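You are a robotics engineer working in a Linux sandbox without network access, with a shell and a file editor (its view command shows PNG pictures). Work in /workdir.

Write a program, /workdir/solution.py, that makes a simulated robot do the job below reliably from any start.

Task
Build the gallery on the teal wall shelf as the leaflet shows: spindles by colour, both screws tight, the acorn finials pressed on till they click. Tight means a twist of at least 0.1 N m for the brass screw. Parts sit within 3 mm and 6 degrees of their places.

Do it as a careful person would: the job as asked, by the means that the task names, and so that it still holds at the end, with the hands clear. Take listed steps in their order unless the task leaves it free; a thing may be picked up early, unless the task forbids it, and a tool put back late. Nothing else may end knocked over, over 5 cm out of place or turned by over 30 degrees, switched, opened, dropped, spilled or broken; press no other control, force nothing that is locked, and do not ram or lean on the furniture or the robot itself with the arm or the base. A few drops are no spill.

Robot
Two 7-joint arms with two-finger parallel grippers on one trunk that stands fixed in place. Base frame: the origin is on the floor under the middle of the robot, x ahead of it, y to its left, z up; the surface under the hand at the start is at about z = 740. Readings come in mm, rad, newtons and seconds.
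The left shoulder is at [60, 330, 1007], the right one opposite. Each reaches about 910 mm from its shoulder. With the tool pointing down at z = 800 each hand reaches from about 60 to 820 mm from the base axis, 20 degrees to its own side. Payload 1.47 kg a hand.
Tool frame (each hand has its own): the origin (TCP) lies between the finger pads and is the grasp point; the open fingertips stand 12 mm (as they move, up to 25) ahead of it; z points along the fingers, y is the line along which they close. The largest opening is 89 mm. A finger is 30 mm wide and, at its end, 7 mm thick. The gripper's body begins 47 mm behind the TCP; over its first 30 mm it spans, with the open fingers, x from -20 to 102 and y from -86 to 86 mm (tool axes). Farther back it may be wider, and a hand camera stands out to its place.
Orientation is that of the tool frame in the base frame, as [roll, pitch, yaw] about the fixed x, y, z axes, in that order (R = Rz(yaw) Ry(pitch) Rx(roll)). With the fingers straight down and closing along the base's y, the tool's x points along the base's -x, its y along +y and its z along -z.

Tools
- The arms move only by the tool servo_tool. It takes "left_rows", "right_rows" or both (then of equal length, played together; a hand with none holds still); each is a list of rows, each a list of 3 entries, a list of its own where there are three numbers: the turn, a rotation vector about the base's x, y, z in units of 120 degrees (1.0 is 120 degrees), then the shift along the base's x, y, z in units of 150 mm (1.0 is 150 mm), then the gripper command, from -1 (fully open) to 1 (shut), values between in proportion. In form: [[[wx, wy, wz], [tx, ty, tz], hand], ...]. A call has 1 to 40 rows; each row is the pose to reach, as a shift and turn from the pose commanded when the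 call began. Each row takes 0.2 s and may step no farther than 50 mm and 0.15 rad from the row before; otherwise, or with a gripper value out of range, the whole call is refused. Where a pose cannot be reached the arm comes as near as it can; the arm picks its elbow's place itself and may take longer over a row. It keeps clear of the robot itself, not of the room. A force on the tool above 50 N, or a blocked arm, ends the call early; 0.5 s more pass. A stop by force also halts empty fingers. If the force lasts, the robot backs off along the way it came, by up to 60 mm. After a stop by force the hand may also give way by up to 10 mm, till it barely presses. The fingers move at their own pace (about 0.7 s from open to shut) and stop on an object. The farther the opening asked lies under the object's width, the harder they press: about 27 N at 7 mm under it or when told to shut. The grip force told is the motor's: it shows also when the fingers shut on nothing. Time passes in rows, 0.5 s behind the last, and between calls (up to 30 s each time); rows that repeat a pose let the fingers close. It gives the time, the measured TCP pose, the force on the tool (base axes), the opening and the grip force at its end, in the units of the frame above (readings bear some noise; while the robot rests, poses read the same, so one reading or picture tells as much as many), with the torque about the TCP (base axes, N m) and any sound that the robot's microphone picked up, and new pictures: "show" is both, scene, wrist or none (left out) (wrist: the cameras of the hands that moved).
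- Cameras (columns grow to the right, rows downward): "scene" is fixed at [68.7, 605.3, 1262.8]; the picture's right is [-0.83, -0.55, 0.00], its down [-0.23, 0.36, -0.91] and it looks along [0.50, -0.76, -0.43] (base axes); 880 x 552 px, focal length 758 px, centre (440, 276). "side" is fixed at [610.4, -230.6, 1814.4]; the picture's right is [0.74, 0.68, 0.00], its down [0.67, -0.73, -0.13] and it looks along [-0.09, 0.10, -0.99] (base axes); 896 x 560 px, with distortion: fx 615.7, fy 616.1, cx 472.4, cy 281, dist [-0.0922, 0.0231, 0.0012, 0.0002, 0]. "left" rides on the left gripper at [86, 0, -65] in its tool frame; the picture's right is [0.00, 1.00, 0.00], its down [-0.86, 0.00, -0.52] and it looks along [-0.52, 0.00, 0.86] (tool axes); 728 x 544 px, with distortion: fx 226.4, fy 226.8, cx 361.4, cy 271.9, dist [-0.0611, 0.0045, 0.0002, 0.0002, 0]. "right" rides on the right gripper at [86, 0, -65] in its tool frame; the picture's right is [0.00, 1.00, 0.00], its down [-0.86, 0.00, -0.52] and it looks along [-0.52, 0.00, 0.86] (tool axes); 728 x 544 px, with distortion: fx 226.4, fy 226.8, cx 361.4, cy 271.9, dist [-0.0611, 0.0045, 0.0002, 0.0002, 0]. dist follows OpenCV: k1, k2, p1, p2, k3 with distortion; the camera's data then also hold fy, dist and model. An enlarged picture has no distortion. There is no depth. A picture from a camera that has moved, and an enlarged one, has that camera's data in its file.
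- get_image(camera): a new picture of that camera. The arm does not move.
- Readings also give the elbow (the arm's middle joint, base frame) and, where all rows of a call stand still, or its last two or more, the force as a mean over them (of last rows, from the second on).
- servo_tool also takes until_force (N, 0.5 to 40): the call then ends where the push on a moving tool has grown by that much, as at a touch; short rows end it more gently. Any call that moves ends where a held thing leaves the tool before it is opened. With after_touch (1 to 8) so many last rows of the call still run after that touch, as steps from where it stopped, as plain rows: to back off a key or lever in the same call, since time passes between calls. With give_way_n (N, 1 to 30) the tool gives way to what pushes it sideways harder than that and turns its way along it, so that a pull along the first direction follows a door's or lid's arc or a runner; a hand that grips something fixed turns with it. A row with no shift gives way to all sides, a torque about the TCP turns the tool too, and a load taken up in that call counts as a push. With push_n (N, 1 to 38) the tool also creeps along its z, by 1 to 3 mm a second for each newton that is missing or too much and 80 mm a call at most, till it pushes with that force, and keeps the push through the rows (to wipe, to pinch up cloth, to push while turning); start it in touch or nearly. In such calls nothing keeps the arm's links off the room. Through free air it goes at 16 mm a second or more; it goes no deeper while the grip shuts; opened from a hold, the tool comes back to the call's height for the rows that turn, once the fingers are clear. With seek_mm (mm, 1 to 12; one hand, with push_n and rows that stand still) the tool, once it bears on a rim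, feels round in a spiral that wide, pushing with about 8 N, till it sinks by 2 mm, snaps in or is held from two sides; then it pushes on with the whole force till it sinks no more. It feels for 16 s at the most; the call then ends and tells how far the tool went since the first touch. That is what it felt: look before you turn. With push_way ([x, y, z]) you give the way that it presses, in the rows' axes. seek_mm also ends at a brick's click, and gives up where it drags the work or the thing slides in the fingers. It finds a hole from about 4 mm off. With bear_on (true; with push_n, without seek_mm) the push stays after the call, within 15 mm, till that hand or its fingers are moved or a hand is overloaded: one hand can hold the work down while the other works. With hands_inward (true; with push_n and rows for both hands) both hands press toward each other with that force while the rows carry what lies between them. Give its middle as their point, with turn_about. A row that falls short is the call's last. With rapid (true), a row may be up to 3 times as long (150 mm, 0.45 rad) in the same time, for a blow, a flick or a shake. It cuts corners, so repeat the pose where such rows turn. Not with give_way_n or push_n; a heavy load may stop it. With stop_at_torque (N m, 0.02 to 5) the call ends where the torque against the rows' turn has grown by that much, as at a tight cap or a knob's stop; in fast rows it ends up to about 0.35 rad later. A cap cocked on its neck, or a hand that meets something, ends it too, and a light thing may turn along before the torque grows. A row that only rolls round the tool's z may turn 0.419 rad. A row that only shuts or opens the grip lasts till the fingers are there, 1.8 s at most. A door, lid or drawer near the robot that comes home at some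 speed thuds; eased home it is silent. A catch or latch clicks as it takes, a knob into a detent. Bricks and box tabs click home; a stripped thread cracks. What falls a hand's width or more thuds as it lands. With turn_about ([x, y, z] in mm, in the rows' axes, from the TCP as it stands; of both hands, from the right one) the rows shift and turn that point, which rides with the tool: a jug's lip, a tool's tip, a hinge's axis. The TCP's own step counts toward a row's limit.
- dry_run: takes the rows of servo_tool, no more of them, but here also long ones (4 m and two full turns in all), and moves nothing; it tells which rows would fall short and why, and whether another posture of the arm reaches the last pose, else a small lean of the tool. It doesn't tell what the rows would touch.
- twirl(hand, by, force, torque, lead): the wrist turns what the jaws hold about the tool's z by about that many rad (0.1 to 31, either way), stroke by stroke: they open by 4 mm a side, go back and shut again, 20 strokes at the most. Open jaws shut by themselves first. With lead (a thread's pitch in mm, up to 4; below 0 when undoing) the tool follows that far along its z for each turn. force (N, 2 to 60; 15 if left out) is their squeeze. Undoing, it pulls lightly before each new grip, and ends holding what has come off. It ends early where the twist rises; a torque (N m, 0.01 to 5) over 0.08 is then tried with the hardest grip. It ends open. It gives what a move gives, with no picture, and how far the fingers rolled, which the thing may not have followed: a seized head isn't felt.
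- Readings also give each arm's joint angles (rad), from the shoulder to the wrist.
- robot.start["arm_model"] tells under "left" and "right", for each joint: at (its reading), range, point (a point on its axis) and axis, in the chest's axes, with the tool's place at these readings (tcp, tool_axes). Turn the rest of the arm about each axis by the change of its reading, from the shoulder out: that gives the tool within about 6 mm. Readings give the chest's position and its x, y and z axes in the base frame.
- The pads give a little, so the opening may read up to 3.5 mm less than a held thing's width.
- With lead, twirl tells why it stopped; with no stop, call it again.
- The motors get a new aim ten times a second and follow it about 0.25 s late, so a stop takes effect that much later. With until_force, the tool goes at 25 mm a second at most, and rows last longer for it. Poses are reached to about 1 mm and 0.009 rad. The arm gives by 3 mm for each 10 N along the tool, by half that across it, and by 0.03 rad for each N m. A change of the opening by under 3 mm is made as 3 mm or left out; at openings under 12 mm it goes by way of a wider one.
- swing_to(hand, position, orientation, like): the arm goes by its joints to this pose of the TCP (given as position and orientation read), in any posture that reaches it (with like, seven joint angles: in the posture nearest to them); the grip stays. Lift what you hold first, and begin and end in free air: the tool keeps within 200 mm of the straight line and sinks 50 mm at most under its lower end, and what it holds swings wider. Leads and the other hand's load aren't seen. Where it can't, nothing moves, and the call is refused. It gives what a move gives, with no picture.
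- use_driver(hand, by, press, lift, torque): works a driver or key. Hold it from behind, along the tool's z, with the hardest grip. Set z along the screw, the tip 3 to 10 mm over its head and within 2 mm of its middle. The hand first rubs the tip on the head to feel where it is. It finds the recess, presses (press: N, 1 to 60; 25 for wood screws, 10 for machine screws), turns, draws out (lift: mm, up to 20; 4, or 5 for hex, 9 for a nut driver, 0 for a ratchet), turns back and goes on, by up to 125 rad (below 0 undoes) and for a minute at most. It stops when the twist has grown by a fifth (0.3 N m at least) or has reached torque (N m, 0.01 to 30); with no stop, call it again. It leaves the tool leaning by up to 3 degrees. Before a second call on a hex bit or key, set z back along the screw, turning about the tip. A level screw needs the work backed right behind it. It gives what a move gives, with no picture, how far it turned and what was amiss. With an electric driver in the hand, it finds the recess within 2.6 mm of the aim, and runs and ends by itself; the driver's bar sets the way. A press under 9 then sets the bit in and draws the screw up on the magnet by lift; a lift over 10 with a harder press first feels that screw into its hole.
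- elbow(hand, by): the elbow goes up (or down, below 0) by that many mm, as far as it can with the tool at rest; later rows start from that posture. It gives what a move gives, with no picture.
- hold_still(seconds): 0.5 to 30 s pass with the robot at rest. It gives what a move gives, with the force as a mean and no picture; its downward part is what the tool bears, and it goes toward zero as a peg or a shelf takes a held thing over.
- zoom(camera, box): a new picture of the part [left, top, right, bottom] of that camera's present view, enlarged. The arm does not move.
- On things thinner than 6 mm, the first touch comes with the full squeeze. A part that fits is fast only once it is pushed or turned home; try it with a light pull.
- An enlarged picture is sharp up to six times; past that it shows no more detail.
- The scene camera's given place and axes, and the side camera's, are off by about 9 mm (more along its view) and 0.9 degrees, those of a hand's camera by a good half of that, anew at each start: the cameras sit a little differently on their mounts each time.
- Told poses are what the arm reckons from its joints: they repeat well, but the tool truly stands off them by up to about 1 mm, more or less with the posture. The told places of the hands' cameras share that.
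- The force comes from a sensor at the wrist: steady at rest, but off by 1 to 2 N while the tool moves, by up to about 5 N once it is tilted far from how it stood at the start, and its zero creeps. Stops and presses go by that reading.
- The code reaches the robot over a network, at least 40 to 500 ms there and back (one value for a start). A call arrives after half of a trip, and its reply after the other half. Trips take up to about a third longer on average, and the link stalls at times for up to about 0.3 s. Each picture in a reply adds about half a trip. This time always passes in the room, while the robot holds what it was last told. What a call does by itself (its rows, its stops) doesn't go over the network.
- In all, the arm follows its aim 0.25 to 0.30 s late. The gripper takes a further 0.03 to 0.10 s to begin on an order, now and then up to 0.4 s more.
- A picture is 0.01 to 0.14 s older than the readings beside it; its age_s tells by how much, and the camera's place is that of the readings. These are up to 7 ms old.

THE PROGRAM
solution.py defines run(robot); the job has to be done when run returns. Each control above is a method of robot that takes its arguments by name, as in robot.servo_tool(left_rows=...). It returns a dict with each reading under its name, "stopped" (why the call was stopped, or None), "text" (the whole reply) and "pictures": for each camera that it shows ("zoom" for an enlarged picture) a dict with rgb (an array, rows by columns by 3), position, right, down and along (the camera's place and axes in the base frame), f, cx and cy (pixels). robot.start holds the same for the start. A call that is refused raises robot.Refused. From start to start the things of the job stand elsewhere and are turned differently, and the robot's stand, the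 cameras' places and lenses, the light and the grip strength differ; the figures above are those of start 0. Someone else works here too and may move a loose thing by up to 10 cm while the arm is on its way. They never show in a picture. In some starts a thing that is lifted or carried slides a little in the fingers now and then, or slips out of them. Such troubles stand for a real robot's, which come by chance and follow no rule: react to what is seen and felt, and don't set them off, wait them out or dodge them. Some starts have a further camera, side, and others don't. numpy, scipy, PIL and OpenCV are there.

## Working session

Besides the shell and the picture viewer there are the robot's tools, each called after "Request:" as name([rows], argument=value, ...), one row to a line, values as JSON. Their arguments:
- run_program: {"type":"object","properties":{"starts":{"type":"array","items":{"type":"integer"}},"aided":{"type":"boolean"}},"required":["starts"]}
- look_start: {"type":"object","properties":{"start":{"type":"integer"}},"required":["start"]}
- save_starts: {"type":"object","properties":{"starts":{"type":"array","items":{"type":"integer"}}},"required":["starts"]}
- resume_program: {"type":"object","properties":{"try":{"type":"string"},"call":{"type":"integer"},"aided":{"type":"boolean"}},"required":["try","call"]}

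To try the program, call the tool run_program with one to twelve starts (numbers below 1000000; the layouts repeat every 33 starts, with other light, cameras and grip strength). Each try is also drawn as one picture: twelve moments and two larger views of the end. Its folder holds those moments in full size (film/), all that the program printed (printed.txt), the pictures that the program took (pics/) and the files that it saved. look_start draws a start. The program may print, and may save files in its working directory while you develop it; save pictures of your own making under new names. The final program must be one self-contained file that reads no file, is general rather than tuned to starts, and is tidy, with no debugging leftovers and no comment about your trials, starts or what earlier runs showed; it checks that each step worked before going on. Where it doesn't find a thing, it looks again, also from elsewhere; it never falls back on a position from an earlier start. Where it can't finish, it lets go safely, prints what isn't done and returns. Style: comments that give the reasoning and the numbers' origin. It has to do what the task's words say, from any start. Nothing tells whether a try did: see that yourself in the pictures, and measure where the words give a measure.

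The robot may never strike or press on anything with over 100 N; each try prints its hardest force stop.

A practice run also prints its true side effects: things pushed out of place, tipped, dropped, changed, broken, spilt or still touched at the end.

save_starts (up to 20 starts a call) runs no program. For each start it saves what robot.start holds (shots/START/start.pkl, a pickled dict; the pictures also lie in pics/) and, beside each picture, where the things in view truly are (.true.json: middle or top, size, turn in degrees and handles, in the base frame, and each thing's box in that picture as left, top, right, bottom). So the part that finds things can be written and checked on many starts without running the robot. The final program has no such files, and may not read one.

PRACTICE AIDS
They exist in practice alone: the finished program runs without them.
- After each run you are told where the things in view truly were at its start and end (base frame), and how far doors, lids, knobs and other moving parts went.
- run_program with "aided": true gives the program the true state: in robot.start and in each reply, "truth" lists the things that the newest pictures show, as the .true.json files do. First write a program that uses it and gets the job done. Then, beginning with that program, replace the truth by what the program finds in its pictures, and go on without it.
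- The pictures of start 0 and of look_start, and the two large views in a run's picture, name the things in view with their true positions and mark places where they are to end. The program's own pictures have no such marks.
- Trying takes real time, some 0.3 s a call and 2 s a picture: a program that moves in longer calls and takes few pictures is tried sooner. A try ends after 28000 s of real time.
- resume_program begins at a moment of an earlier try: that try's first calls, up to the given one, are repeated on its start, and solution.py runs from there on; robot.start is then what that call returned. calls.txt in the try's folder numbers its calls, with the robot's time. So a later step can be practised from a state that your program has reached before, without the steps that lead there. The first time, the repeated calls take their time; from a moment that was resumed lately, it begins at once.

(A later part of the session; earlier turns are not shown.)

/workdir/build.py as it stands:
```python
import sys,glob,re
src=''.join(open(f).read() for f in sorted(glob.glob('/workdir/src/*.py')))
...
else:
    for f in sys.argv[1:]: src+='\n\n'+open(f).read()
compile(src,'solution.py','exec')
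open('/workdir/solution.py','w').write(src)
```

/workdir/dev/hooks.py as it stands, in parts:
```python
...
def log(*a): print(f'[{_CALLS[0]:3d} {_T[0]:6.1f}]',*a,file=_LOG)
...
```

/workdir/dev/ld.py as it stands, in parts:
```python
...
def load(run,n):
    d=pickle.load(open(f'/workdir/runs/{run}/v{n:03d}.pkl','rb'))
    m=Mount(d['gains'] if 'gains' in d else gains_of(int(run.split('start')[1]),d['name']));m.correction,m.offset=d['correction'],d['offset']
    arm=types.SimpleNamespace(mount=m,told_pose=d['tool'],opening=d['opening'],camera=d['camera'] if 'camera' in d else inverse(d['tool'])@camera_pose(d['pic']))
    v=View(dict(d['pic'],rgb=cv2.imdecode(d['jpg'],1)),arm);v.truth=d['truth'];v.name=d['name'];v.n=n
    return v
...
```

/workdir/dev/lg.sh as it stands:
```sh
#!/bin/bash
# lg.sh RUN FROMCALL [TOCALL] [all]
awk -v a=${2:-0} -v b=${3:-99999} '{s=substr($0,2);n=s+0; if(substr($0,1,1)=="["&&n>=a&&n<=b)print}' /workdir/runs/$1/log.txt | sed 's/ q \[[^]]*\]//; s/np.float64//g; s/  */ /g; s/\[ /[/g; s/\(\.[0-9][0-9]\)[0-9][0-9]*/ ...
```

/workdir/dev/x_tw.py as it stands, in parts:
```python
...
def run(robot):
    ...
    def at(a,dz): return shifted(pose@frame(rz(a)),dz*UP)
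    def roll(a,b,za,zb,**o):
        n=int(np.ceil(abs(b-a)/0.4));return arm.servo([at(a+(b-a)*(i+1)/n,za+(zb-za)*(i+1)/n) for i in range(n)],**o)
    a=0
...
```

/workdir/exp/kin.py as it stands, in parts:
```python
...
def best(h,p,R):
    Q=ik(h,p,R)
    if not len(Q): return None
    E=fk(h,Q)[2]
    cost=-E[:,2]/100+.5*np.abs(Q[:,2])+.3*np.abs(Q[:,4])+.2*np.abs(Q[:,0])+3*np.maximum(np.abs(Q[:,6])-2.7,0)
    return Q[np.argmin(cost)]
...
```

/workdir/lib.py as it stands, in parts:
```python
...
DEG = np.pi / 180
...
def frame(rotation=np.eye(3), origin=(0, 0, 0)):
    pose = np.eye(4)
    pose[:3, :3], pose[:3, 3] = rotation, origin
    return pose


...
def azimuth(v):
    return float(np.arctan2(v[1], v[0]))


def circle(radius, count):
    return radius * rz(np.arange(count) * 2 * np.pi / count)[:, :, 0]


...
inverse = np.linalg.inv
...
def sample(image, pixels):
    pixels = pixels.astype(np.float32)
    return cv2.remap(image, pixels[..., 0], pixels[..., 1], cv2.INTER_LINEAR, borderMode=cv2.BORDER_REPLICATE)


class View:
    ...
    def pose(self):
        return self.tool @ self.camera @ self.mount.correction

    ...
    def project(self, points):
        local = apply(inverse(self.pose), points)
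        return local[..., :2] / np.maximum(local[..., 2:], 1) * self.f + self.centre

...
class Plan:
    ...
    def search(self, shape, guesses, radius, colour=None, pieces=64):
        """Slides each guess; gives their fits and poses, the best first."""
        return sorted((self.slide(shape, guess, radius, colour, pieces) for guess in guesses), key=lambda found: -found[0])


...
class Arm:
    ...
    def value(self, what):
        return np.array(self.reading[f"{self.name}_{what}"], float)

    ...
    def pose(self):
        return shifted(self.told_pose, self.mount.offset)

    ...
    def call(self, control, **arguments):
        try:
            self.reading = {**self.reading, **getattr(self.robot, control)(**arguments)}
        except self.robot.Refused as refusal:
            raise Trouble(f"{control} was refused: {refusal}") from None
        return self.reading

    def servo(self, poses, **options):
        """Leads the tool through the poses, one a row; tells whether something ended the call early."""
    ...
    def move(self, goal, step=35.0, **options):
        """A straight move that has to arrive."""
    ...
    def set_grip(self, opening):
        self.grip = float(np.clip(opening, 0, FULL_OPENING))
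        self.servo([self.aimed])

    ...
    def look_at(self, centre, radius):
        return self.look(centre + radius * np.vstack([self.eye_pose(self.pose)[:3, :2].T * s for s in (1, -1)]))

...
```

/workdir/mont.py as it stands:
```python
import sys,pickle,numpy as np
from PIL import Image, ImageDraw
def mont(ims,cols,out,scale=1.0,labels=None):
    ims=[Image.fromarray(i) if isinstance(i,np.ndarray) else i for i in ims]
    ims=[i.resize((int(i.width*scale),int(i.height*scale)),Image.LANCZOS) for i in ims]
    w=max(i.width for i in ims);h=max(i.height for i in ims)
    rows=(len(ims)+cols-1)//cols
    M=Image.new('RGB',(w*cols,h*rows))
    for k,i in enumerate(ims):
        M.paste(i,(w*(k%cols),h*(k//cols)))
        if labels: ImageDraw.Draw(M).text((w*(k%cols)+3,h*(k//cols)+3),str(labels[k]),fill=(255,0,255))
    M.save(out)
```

Request:
resume_program(try="012_start14", call=559, aided=true)

```text
start 14: the program ran to its end; ended at 985 s after 98 calls; force stops 0; side effects: none; picture: runs/013_start14/film.png
truly, at the start (base frame, mm): china ferrule middle [434.0, -418.0, 756.0], turned 138.0 degrees; blue spindle middle [515.0, 217.0, 796.0], turned -90.0 degrees; china ferrule middle [514.0, -389.0, 756.0], turned -10.0 degrees; orange spindle middle [585.0, 247.0, 796.0], turned -90.0 degrees; china ferrule middle [430.0, -150.0, 756.0], turned -123.0 degrees; yellow spindle middle [515.0, 272.0, 796.0], turned -90.0 degrees; china ferrule middle [462.0, -516.0, 747.0], turned 132.0 degrees; orange spindle middle [515.0, 162.0, 796.0], turned -90.0 degrees; china ferrule middle [421.0, -281.0, 756.0], turned 65.0 degrees; blue spindle middle [585.0, 192.0, 796.0], turned -90.0 degrees; oak gallery rail middle [491.0,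 -37.0, 757.0], turned 95.0 degrees; square post middle [619.0, 310.0, 791.0], turned 140.0 degrees; square post middle [765.0, -125.0, 782.0], turned 156.0 degrees; brass screw middle [546.0, -313.0, 753.0], turned -118.0 degrees; acorn finial middle [543.0, -449.0, 759.0], turned -173.0 degrees; brass screw middle [651.0, -385.0, 753.0], turned 18.0 degrees
truly, at the end (base frame, mm): china ferrule middle [608.0, 10.0, 773.0], turned -147.0 degrees; blue spindle middle [609.0, -165.0, 800.0], turned -41.0 degrees; china ferrule middle [609.0, -165.0, 773.0], turned 7.0 degrees; orange spindle middle [608.0, -34.0, 800.0], turned -133.0 degrees; china ferrule middle [609.0, -122.0, 773.0], turned -69.0 degrees; yellow spindle middle [609.0, -78.0, 800.0], turned -105.0 degrees; china ferrule middle [609.0, -34.0, 773.0], turned -34.0 degrees; orange spindle middle [609.0, -121.0, 800.0], turned -108.0 degrees; china ferrule middle [609.0, -78.0, 773.0], turned 170.0 degrees; blue spindle middle [608.0, 10.0, 800.0], turned -165.0 degrees; oak gallery rail middle [609.0, -78.0, 847.0], turned 90.0 degrees; square post middle [609.0, 57.0, 797.0], turned 180.0 degrees; square post middle [609.0, -213.0, 796.0], turned 176.0 degrees; brass screw middle [609.0, -213.0, 845.0], turned -106.0 degrees; acorn finial middle [543.0, -449.0, 759.0], turned -173.0 degrees; brass screw middle [608.0, 57.0, 851.0], turned 163.0 degrees
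```

```bash
cd /workdir; W=190 dev/lg.sh 013_start14 560 700 | grep -v " sv "
```

```text
567 HOLE in tool [0.05 -0.36 45.27] base [608.15 -212.66 855.43] T [0. -0.05 0. ] [-0.4 0. -0.1] [0.11 0.36 0.12 1.76 -0.05 1.02 0.24]
569 touch -0.12
572 HOLE in tool [1.13 -0.02 26.65] base [607.93 -211.91 855.15] T [0.01 -0.12 0.01] [-0.8 0. 0. ] [-0.15 0.41 0.41 1.79 -0.19 0.98 -1.66]
573 shut 10.8 [-0.7 0. 0.1] [0.01 -0.1 0. ]
574 rolled 0 2.00 False 10.8 [-0.8 -0.2 0. ] [0. -0.13 0.01] [0.15 -0.04 0.9 ]
577 shut 10.3 [-0.4 0.2 -0.1] [0. -0.09 0.01]
578 rolled 1 2.00 False 10.3 [-0.2 0.4 0.1] [0.01 -0.08 0.02] [0.15 -0.64 0.5 ]
581 shut 10.8 [-0.4 0.2 -0.1] [-0.02 -0.06 0.01]
582 rolled 2 2.00 False 10.8 [-0.4 -0.4 0.1] [0.01 -0.08 0.01] [0.45 -0.54 0.5 ]
586 HOLE in tool [0.29 0.6 26.22] base [608.44 -212.59 855.28] T [0.03 -0.07 0. ] [-0.5 -0.1 0.2] [-0.15 0.41 0.41 1.79 -0.2 0.98 -1.66]
587 shut 10.8 [-0.4 0. 0.1] [0.03 -0.06 0.01]
588 rolled 3 2.00 False 10.8 [-0.7 0.1 0. ] [0.01 -0.1 0.01] [0.35 0.06 0.6 ]
591 shut 10.8 [-0.7 -0.2 -0.1] [0.03 -0.1 0.01]
592 rolled 4 2.00 False 10.8 [-0.3 -0.1 0.1] [0.05 -0.08 0.01] [0.85 -0.54 0.9 ]
595 shut 10.8 [-0.6 -0.2 -0.2] [0.03 -0.08 0.01]
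596 rolled 5 2.00 False 10.8 [-0.7 -0.5 -0.2] [0.01 -0.11 0.02] [0.25 -0.24 0.6 ]
600 HOLE in tool [0.2 0.18 26.07] base [608.69 -212.55 855.24] T [0.05 -0.07 0.01] [-0.5 -0.2 -0.2] [-0.12 0.41 0.37 1.79 -0.18 0.97 -1.67]
601 shut 10.8 [-0.5 -0.2 -0.1] [0.05 -0.08 0.01]
602 rolled 6 2.00 False 10.8 [-0.3 -0.4 0. ] [0. -0.06 0.01] [0.15 -0.24 0.4 ]
605 shut 10.3 [-0.3 0.3 0.1] [-0.01 -0.08 0.01]
606 rolled 7 2.00 False 10.3 [-0.2 0.1 0.1] [0. -0.05 0.02] [0.65 -0.04 0.5 ]
609 shut 10.8 [-0.8 0.4 0.1] [0.05 -0.08 0.01]
610 rolled 8 2.01 False 10.3 [-0.2 -0.2 -0.1] [-0.04 -0.13 0.01] [0.05 -0.54 0.6 ]
614 HOLE in tool [-0.1 0.5 26.65] base [608.93 -213.25 855.16] T [0.03 -0.14 0. ] [-1. -0.1 -0.3] [-0.12 0.41 0.38 1.79 -0.18 0.97 -1.66]
615 shut 10.3 [-0.8 -0.1 0.2] [0.03 -0.14 0.01]
616 rolled 9 -0.19 True 0.0 [-0.4 0.2 1.2] [0.05 -0.1 0.01] [0.55 0.16 3.2 ]
619 HOLE in tool [0.35 1.01 28.22] base [609.3 -213.28 855.28] T [0.02 -0.11 0. ] [-0.8 -0.1 0.3] [0.12 0.38 0.1 1.79 -0.04 0.97 0.04]
623 shut 1.2 10.3 27.8 [-0.5 -0.5 1.1] [-0.01 -0.06 0. ] [-0.15 -0.44 1.6 ]
625 twist 0.05 0.04 10.3 [-0.5 -0.6 2.5] [20. -50. 30.] [10. -50. 0.]
627 twist 0.1 0.06 0.0 [-0.6 0.1 0.8] [30. -30. 10.] [30. -40. 10.]
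629 twist 0.2 0.19 0.0 [-1.3 0.1 3.2] [10. -100. 20.] [0. -100. 20.]
631 twist 0.3 0.30 0.0 [-0.7 0.6 3. ] [0. -70. 20.] [-10. -70. 20.]
633 twist 0.5 0.49 0.0 [-0.5 0.5 3.1] [20. -130. 10.] [50. -130. 10.]
635 twist 0.8 0.79 0.0 [-0.5 -0.2 0.3] [20. -90. 0.] [30. -100. 10.]
638 HOLE in tool [0.13 0.17 28.22] base [608.94 -213.55 855.28] T [0.02 -0.06 0.01] [-0.4 0. -0.1] [0.25 0.38 -0.04 1.79 0.02 0.96 0.99]
642 shut 0.4 10.3 28.2 [-0.8 -1.5 0.1] [-0.02 -0.11 0.01] [0.35 -0.14 0.6 ]
644 twist 0.05 0.04 10.3 [-0.7 -0.5 0. ] [20. -90. 40.] [30. -90. 20.]
646 twist 0.1 0.09 10.3 [-0.6 -0.4 0.1] [30. -80. 50.] [40. -80. 20.]
648 twist 0.2 0.19 10.3 [-0.7 0.1 -0.1] [50. -100. 30.] [20. -80. 30.]
650 twist 0.3 0.29 10.3 [-0.7 0. 0.2] [0. -90. 40.] [-10. -110. 30.]
652 twist 0.5 0.49 10.3 [-0.7 0.3 -0.1] [20. -110. 20.] [20. -110. 10.]
654 twist 0.8 0.79 10.3 [-0.5 0.1 0.3] [40. -80. 50.] [40. -80. 30.]
657 HOLE in tool [0.93 0.01 25.29] base [609.01 -213.27 855.21] T [0.02 -0.08 0. ] [-0.6 -0.1 0.3] [0.25 0.39 -0.04 1.79 0.02 0.97 1. ]
```

```bash
cd /workdir; grep -E "^\[616" runs/013_start14/log.txt | head -1 | sed 's/.*q \[[^]]*\]//'; cd dev; python3 - <<'E'
from ld import *
from mont import mont
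import re
txt=open('/workdir/runs/013_start14/log.txt').read();ims=[]
for c in (600,614,619,638,657):
    n=int(re.search(r'\[ *%s +[0-9.]+\] view (\d+)'%c,txt).group(1));v=load('013_start14',n)
    X,Y=np.meshgrid(np.arange(12,-12,-.05),np.arange(12,-12,-.05),indexing='ij');G=np.stack([608.8+X,-212.9+Y,0*X+858.7],-1)
    ims.append(sample(v.rgb,v.project(G)))
    if c==657: ims.append(cv2.resize(v.rgb[150:390,250:490],(480,480)))
mont(ims,3,'/workdir/pics/m.png',1,[600,614,619,638,657,0])
E
```

```text
 stopped in row 5 (right hand): the held thing left the tool; the commanded pose is now the 
```

View /workdir/pics/m.png

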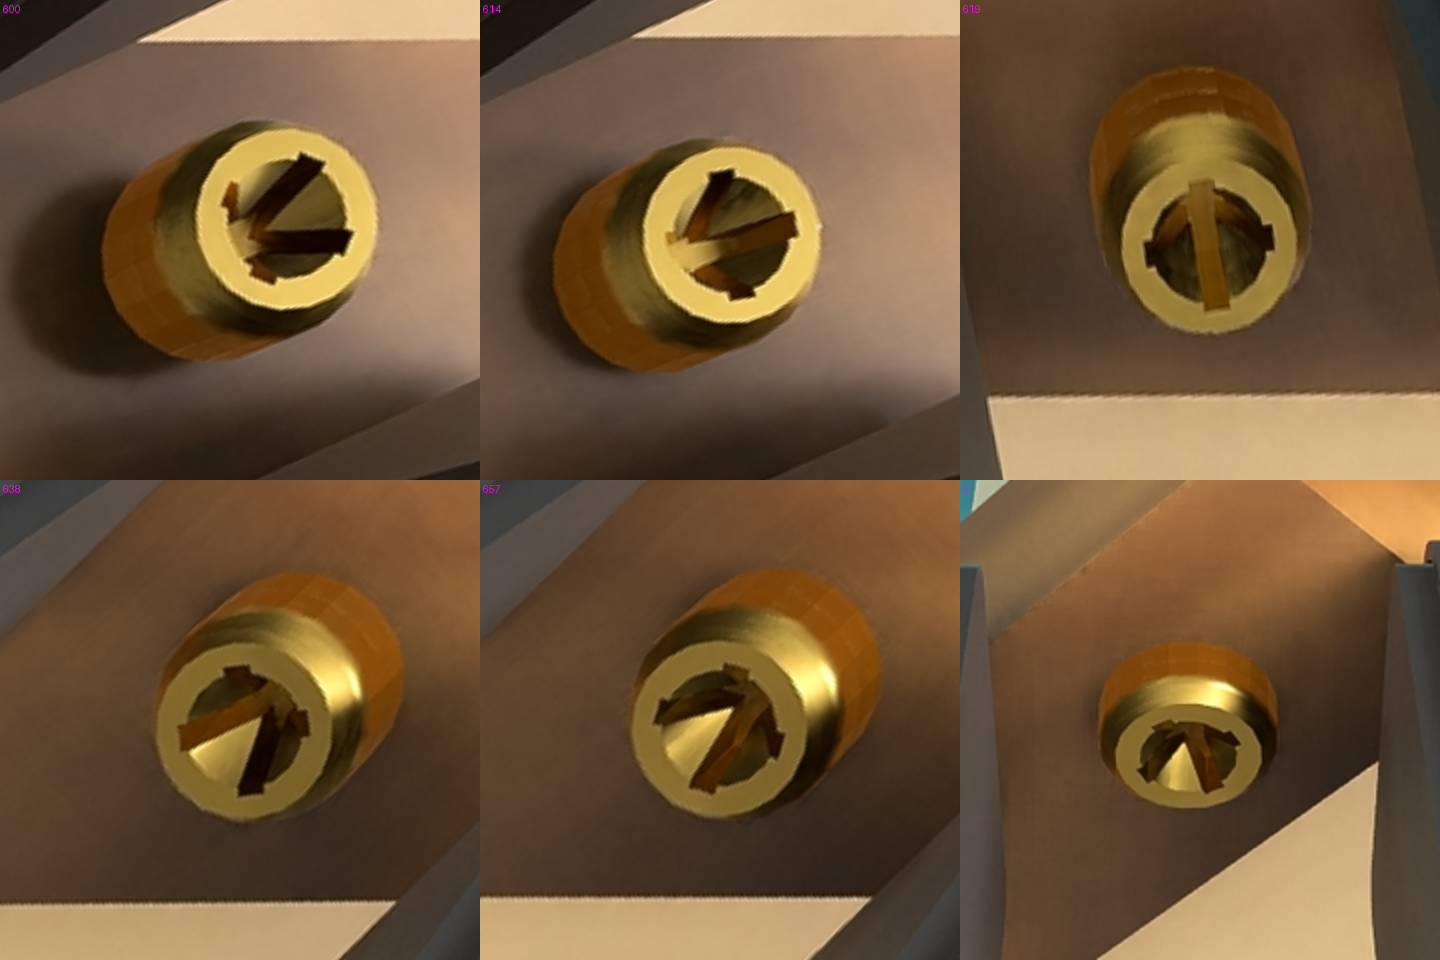

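```bash
cd /workdir; python3 - <<'E'
s=open('dev/x_tw.py').read()
i=s.index("    a=0\n")
s=s[:i]+'''    a=0
    def cross():
        v=arm.look_at(head,14);R=world.shelf@frame(origin=(0,0,70))
        ang=np.arange(360)*DEG;best=None
        for dx in np.arange(-2,2.1,.2):
          for dy in np.arange(-2,2.1,.2):
            c=np.array([h[0]+dx,h[1]+dy,h[2]+3.9]);L=[sample(v.lab,v.project(c+circle(r,360))[None])[0,:,0] for r in (3.0,3.9)]
            s=np.percentile(L[1],10)
            if best is None or s>best[0]: best=s,L[0]
        log('CROSS %.0f'%(np.angle((-best[1]*np.exp(4j*ang)).sum())/4/DEG))
    for k in range(9):
        roll(a,-2.0,1.5,1.5);a=-2.0
        arm.set_grip(0)
        n=10;st=arm.servo([at(-2+4*(i+1)/n,1.5-0.64*(i+1)/n) for i in range(n)]);a=2
        arm.set_grip(23)
    for dz,lim in ((0.5,0.06),(0.5,0.06),(0.5,0.1),(0.5,0.13),(0.0,0.13),(0.0,0.17),(0.5,0.17),(0.5,0.22),(-0.5,0.22),(0,0.3)):
        roll(a,-0.8,1.5,1.5);a=-0.8;arm.move(at(a,dz));cross();arm.set_grip(0);log('shut',dz,arm.opening,arm.value('wrist_force'),arm.pose[:3,3]-pose[:3,3])
        st=arm.servo([at(a+0.1*(i+1),dz) for i in range(16)],stop_at_torque=lim)
        a=azimuth((inverse(pose)@arm.pose)[:,0]);log('TWIST',lim,'%.2f'%(a+.8),st and arm.reading['stopped'][:70],arm.opening,arm.value('wrist_force'),arm.value('ft_torque'),arm.pose[:3,3]-pose[:3,3])
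        arm.set_grip(23)
    roll(a,0,1.5,1.5);arm.move(at(0,0.5));cross()
    arm.call('twirl',hand='right',by=3,torque=0.25,force=60);log(arm.reading['text'].split('\\n')[-3:]);cross()
'''
open('dev/x_tw.py','w').write(s)
E
python3 build.py dev/hooks.py dev/x_tw.py
```

```text
(no output)
```

Request:
resume_program(try="012_start14", call=559, aided=true)

```text
start 14: the program crashed; ended at 1026 s after 110 calls; force stops 0; side effects: none; picture: runs/014_start14/film.png
truly, at the start (base frame, mm): china ferrule middle [434.0, -418.0, 756.0], turned 138.0 degrees; blue spindle middle [515.0, 217.0, 796.0], turned -90.0 degrees; china ferrule middle [514.0, -389.0, 756.0], turned -10.0 degrees; orange spindle middle [585.0, 247.0, 796.0], turned -90.0 degrees; china ferrule middle [430.0, -150.0, 756.0], turned -123.0 degrees; yellow spindle middle [515.0, 272.0, 796.0], turned -90.0 degrees; china ferrule middle [462.0, -516.0, 747.0], turned 132.0 degrees; orange spindle middle [515.0, 162.0, 796.0], turned -90.0 degrees; china ferrule middle [421.0, -281.0, 756.0], turned 65.0 degrees; blue spindle middle [585.0, 192.0, 796.0], turned -90.0 degrees; oak gallery rail middle [491.0, -37.0, 757.0], turned 95.0 degrees; square post middle [619.0, 310.0, 791.0], turned 140.0 degrees; square post middle [765.0, -125.0, 782.0], turned 156.0 degrees; brass screw middle [546.0, -313.0, 753.0], turned -118.0 degrees; acorn finial middle [543.0, -449.0, 759.0], turned -173.0 degrees; brass screw middle [651.0, -385.0, 753.0], turned 18.0 degrees
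truly, at the end (base frame, mm): china ferrule middle [608.0, 10.0, 773.0], turned -147.0 degrees; blue spindle middle [608.0, -165.0, 800.0], turned -41.0 degrees; china ferrule middle [609.0, -165.0, 773.0], turned 7.0 degrees; orange spindle middle [608.0, -34.0, 800.0], turned -133.0 degrees; china ferrule middle [608.0, -121.0, 773.0], turned -69.0 degrees; yellow spindle middle [608.0, -78.0, 800.0], turned -106.0 degrees; china ferrule middle [608.0, -34.0, 773.0], turned -34.0 degrees; orange spindle middle [608.0, -121.0, 800.0], turned -109.0 degrees; china ferrule middle [609.0, -77.0, 773.0], turned 170.0 degrees; blue spindle middle [608.0, 10.0, 800.0], turned -165.0 degrees; oak gallery rail middle [609.0, -78.0, 847.0], turned 90.0 degrees; square post middle [609.0, 58.0, 796.0], turned 180.0 degrees; square post middle [608.0, -212.0, 796.0], turned 176.0 degrees; brass screw middle [608.0, -213.0, 845.0], turned -116.0 degrees; acorn finial middle [543.0, -449.0, 759.0], turned -173.0 degrees; brass screw middle [608.0, 58.0, 851.0], turned 163.0 degrees
Traceback (most recent call last):
  File "solution.py", line 1962, in run
    roll(a,-0.8,1.5,1.5);a=-0.8;arm.move(at(a,dz));cross();arm.set_grip(0);log('shut',dz,arm.opening,arm.value('wrist_force'),arm.pose[:3,3]-pose[:3,3])
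    ~~~~^^^^^^^^^^^^^^^^
  File "solution.py", line 1945, in roll
    n=int(np.ceil(abs(b-a)/0.4));return arm.servo([at(a+(b-a)*(i+1)/n,za+(zb-za)*(i+1)/n) for i in range(n)],**o)
                                        ~~~~~~~~~^^^^^^^^^^^^^^^^^^^^^^^^^^^^^^^^^^^^^^^^^^^^^^^^^^^^^^^^^^^^^^^^
  File "solution.py", line 818, in servo
    stopped = self.call("servo_tool", **{f"{self.name}_rows": rows}, **options)["stopped"]
              ~~~~~~~~~^^^^^^^^^^^^^^^^^^^^^^^^^^^^^^^^^^^^^^^^^^^^^^^^^^^^^^^^
  File "solution.py", line 1896, in _logged_call
    try: r=_call(self,control,**a)
           ~~~~~^^^^^^^^^^^^^^^^^^
  File "solution.py", line 808, in call
    raise Trouble(f"{control} was refused: {refusal}") from None
<run_path>.Trouble: servo_tool was refused: row 1 steps farther than a row can; nothing moved
```

```bash
cd /workdir; W=190 dev/lg.sh 014_start14 560 900 | grep -v " sv "
```

```text
567 HOLE in tool [-0.27 -0.22 45.52] base [608.12 -212.56 855.28] T [0.01 -0.07 0. ] [-0.5 0. -0.1] [0.11 0.36 0.12 1.76 -0.05 1.02 0.25]
569 touch 0.12
609 CROSS 7
610 shut 0.5 10.8 [-0.6 0. 0. ] [-0.02 -0.54 0.5 ]
611 TWIST 0.06 1.59 False 10.3 [-0.4 0. -0.1] [0.03 -0.07 0.02] [0.38 -0.34 0.3 ]
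616 CROSS 9
617 shut 0.5 10.3 [-0.4 -0.2 1. ] [0.78 -0.14 0.1 ]
618 TWIST 0.06 0.49 STOP6 the torque grew by the amount asked; th 10.3 [-0.6 -0.1 0.1] [0. -0.11 -0.04] [0.28 -0.44 0.2 ]
623 CROSS -7
624 shut 0.5 10.8 [-0.4 -0.4 -0.1] [-0.02 -0.34 0.9 ]
625 TWIST 0.1 0.73 STOP9 the torque grew by the amount asked; th 10.3 [-0.1 -0.8 0.2] [-0.01 -0.08 -0.01] [-0.12 -0.54 0.8 ]
630 CROSS -15
631 shut 0.5 10.3 [-0.5 -0.5 0.1] [0.08 -0.04 1.1 ]
632 TWIST 0.13 1.59 False 10.3 [-0.4 0.1 0. ] [0.01 -0.08 0.03] [-0.02 -0.04 0.6 ]
637 CROSS -19
638 shut 0.0 10.3 [-0.6 -0.5 0.4] [0.18 0.06 0.1 ]
639 TWIST 0.13 1.59 False 10.3 [-0.6 -0.1 0.1] [0.02 -0.08 0.03] [-0.02 0.06 0.1 ]
644 CROSS -20
645 shut 0.0 10.3 [-0.4 -0.6 0.1] [-0.02 -0.04 0.4 ]
646 TWIST 0.17 1.59 False 10.3 [-0.6 -0.1 0.1] [0.06 -0.09 0.03] [0.08 -0.24 0. ]
651 CROSS -20
652 shut 0.5 10.3 [-0.8 -0.1 0.1] [0.08 -0.04 0.5 ]
653 TWIST 0.17 1.59 False 10.3 [-0.7 0.1 0. ] [0.03 -0.12 0.02] [-0.12 -0.04 0.2 ]
658 CROSS -22
659 shut 0.5 10.3 [-0.6 -0.5 0. ] [0.08 0.16 0.4 ]
660 TWIST 0.22 1.60 False 10.3 [-0.7 0. 0. ] [0. -0.11 0.02] [0.28 -0.44 0.1 ]
665 CROSS -25
666 shut -0.5 10.3 [-0.9 0. 0.2] [0.28 -0.04 -0.1 ]
667 TWIST 0.22 1.59 False 10.3 [-0.5 0. -0.1] [0.04 -0.08 0.02] [-0.02 -0.24 -0.1 ]
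```

```bash
cd /workdir; python3 - <<'E'
s=open('dev/x_tw.py').read()
s=s.replace("    def roll(a,b,za,zb,**o):\n        n=int(np.ceil(abs(b-a)/0.4))","    def roll(a,b,za,zb,**o):\n        n=int(np.ceil(abs(b-a)/0.35))+1")
i=s.index("    for dz,lim in")
s=s[:i]+'''    def twist(dz,lim,rate,span=1.6):
        nonlocal a
        roll(a,-0.8,1.5,1.5);a=-0.8;arm.move(at(a,dz));arm.set_grip(0)
        st=arm.servo([at(a+rate*(i+1),dz) for i in range(int(span/rate))],stop_at_torque=lim)
        a=azimuth((inverse(pose)@arm.pose)[:,0]);log('TWIST dz',dz,'lim',lim,'rate',rate,'rolled %.2f'%(a+.8),st and arm.reading['stopped'][30:50],arm.opening,arm.value('wrist_force'),arm.value('ft_torque')[2],'%.1f'%(arm.pose[2,3]-pose[2,3]))
        arm.set_grip(23);cross()
    twist(0.3,0.3,0.1)
    for lim in (0.04,0.06,0.08,0.09,0.1,0.11): twist(0.2,lim,0.04,0.8)
    for lim in (0.1,0.12,0.14,0.17): twist(0.2,lim,0.4,2.4)
    for lim in (0.12,0.14,0.17): twist(-1.5,lim,0.1)
    for tq in (0.25,0.12):
        roll(a,0,1.5,1.5);arm.move(at(0,0.3))
        arm.call('twirl',hand='right',by=3,torque=tq,force=60);log(arm.reading['text'].split('\\n')[-3:],arm.pose[:3,3]-pose[:3,3]);arm.aim=arm.told_pose;cross();a=azimuth((inverse(pose)@arm.pose)[:,0]);arm.set_grip(23)
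'''
open('dev/x_tw.py','w').write(s)
E
python3 build.py dev/hooks.py dev/x_tw.py
```

```text
(no output)
```

Request:
resume_program(try="012_start14", call=559, aided=true)

```text
start 14: the program crashed; ended at 1049 s after 138 calls; force stops 0; side effects: gallery rail is still touched; picture: runs/015_start14/film.png
truly, at the start (base frame, mm): china ferrule middle [434.0, -418.0, 756.0], turned 138.0 degrees; blue spindle middle [515.0, 217.0, 796.0], turned -90.0 degrees; china ferrule middle [514.0, -389.0, 756.0], turned -10.0 degrees; orange spindle middle [585.0, 247.0, 796.0], turned -90.0 degrees; china ferrule middle [430.0, -150.0, 756.0], turned -123.0 degrees; yellow spindle middle [515.0, 272.0, 796.0], turned -90.0 degrees; china ferrule middle [462.0, -516.0, 747.0], turned 132.0 degrees; orange spindle middle [515.0, 162.0, 796.0], turned -90.0 degrees; china ferrule middle [421.0, -281.0, 756.0], turned 65.0 degrees; blue spindle middle [585.0, 192.0, 796.0], turned -90.0 degrees; oak gallery rail middle [491.0, -37.0, 757.0], turned 95.0 degrees; square post middle [619.0, 310.0, 791.0], turned 140.0 degrees; square post middle [765.0, -125.0, 782.0], turned 156.0 degrees; brass screw middle [546.0, -313.0, 753.0], turned -118.0 degrees; acorn finial middle [543.0, -449.0, 759.0], turned -173.0 degrees; brass screw middle [651.0, -385.0, 753.0], turned 18.0 degrees
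truly, at the end (base frame, mm): china ferrule middle [608.0, 10.0, 773.0], turned -147.0 degrees; blue spindle middle [609.0, -166.0, 800.0], turned -41.0 degrees; china ferrule middle [609.0, -165.0, 773.0], turned 7.0 degrees; orange spindle middle [609.0, -34.0, 800.0], turned -135.0 degrees; china ferrule middle [608.0, -122.0, 773.0], turned -69.0 degrees; yellow spindle middle [608.0, -78.0, 800.0], turned -105.0 degrees; china ferrule middle [608.0, -34.0, 773.0], turned -34.0 degrees; orange spindle middle [608.0, -122.0, 800.0], turned -108.0 degrees; china ferrule middle [609.0, -78.0, 773.0], turned 170.0 degrees; blue spindle middle [609.0, 10.0, 800.0], turned -165.0 degrees; oak gallery rail middle [609.0, -79.0, 847.0], turned 90.0 degrees; square post middle [609.0, 57.0, 796.0], turned 179.0 degrees; square post middle [608.0, -213.0, 796.0], turned 176.0 degrees; brass screw middle [608.0, -213.0, 845.0], turned -114.0 degrees; acorn finial middle [543.0, -449.0, 759.0], turned -173.0 degrees; brass screw middle [609.0, 57.0, 851.0], turned 162.0 degrees
Traceback (most recent call last):
  File "solution.py", line 1970, in run
    for lim in (0.12,0.14,0.17): twist(-1.5,lim,0.1)
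                                 ~~~~~^^^^^^^^^^^^^^
  File "solution.py", line 1963, in twist
    roll(a,-0.8,1.5,1.5);a=-0.8;arm.move(at(a,dz));arm.set_grip(0)
    ~~~~^^^^^^^^^^^^^^^^
  File "solution.py", line 1945, in roll
    n=int(np.ceil(abs(b-a)/0.35))+1;return arm.servo([at(a+(b-a)*(i+1)/n,za+(zb-za)*(i+1)/n) for i in range(n)],**o)
                                           ~~~~~~~~~^^^^^^^^^^^^^^^^^^^^^^^^^^^^^^^^^^^^^^^^^^^^^^^^^^^^^^^^^^^^^^^^
  File "solution.py", line 818, in servo
    stopped = self.call("servo_tool", **{f"{self.name}_rows": rows}, **options)["stopped"]
              ~~~~~~~~~^^^^^^^^^^^^^^^^^^^^^^^^^^^^^^^^^^^^^^^^^^^^^^^^^^^^^^^^
  File "solution.py", line 1896, in _logged_call
    try: r=_call(self,control,**a)
           ~~~~~^^^^^^^^^^^^^^^^^^
  File "solution.py", line 808, in call
    raise Trouble(f"{control} was refused: {refusal}") from None
<run_path>.Trouble: servo_tool was refused: row 1 steps farther than a row can; nothing moved
```

```bash
cd /workdir; W=190 dev/lg.sh 015_start14 560 900 | grep -v " sv "
```

```text
567 HOLE in tool [-0.09 -0.55 45.35] base [608.24 -212.61 855.45] T [0.03 -0.07 0.01] [-0.5 -0.1 -0.1] [0.12 0.36 0.11 1.77 -0.05 1.01 0.24]
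569 touch -0.15
609 TWIST dz 0.3 lim 0.3 rate 0.1 rolled 1.60 False 10.3 [-0.4 -2.5 0. ] 0.02 0.5
612 CROSS 10
616 TWIST dz 0.2 lim 0.04 rate 0.04 rolled 0.19 the torque grew by 10.3 [-0.3 -0.2 -0.1] -0.01 0.4
619 CROSS 7
623 TWIST dz 0.2 lim 0.06 rate 0.04 rolled 0.39 : the torque grew by 10.3 [-0.5 -0.3 0. ] -0.01 0.4
626 CROSS -3
630 TWIST dz 0.2 lim 0.08 rate 0.04 rolled 0.53 : the torque grew by 10.3 [-0.3 -0.2 0.2] 0.01 0.5
633 CROSS -9
637 TWIST dz 0.2 lim 0.09 rate 0.04 rolled 0.06 the torque grew by 10.8 [-0.2 0.1 0.1] 0.0 0.1
640 CROSS -13
644 TWIST dz 0.2 lim 0.1 rate 0.04 rolled 0.03 the torque grew by 10.3 [-0.6 0.2 0.2] 0.0 0.3
647 CROSS -15
651 TWIST dz 0.2 lim 0.11 rate 0.04 rolled 0.06 the torque grew by 10.3 [-0.6 0.1 0.2] 0.0 0.5
654 CROSS -17
658 TWIST dz 0.2 lim 0.1 rate 0.4 rolled 0.18 the torque grew by 10.8 [-0.4 -0.3 0.3] 0.04 0.5
661 CROSS -19
665 TWIST dz 0.2 lim 0.12 rate 0.4 rolled 0.24 the torque grew by 10.3 [-0.3 0.3 0.4] -0.03 0.4
668 CROSS -4
672 TWIST dz 0.2 lim 0.14 rate 0.4 rolled 2.00 False 10.8 [-0.6 -0.4 0.3] 0.06 0.3
675 CROSS -21
679 TWIST dz 0.2 lim 0.17 rate 0.4 rolled 2.00 False 10.8 [-0.5 0.2 -0.2] 0.02 0.4
682 CROSS -28
686 TWIST dz -1.5 lim 0.12 rate 0.1 rolled 0.21 the torque grew by 10.3 [-0.4 0.3 0.7] 0.02 0.1
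689 CROSS -21
693 TWIST dz -1.5 lim 0.14 rate 0.1 rolled 1.60 False 10.3 [-1.3 -0.2 5.3] 0.04 0.0
696 CROSS -23
```

```bash
cd /workdir; wc -l src/*.py dev/*.py; cat build.py
```

```text
    92 src/a_head.py
   273 src/b_shapes.py
   277 src/c_vision.py
   346 src/d_arm.py
   131 src/e_calib.py
   250 src/f_world.py
   238 src/g_plan.py
   272 src/h_job.py
    47 dev/hooks.py
    36 dev/ld.py
     9 dev/main.py
    20 dev/mkworld.py
    27 dev/prof.py
    16 dev/survey.py
     7 dev/t1.py
    22 dev/t10.py
    32 dev/t2.py
    32 dev/t3.py
    11 dev/t4.py
    16 dev/t5.py
    15 dev/t6.py
    14 dev/t7.py
     9 dev/t8.py
    12 dev/t9.py
    14 dev/t_cal.py
    27 dev/t_det.py
    20 dev/t_h.py
     6 dev/t_m.py
    18 dev/t_plan.py
    15 dev/t_prof.py
     9 dev/t_v.py
     8 dev/t_why.py
    16 dev/t_why2.py
    23 dev/t_why3.py
    43 dev/x_tw.py
  2403 total
import sys,glob,re
src=''.join(open(f).read() for f in sorted(glob.glob('/workdir/src/*.py')))
open('/workdir/lib.py','w').write(src+"\ndef log(*a): pass\ndef log_thing(t,length,colour): t.debug=t.share,length,colour\n")
if '--final' in sys.argv: src=re.sub(r'(?m)^ *(log|log_thing|checkpoint)\(.*\n','',src)
else:
    for f in sys.argv[1:]: src+='\n\n'+open(f).read()
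compile(src,'solution.py','exec')
open('/workdir/solution.py','w').write(src)
```

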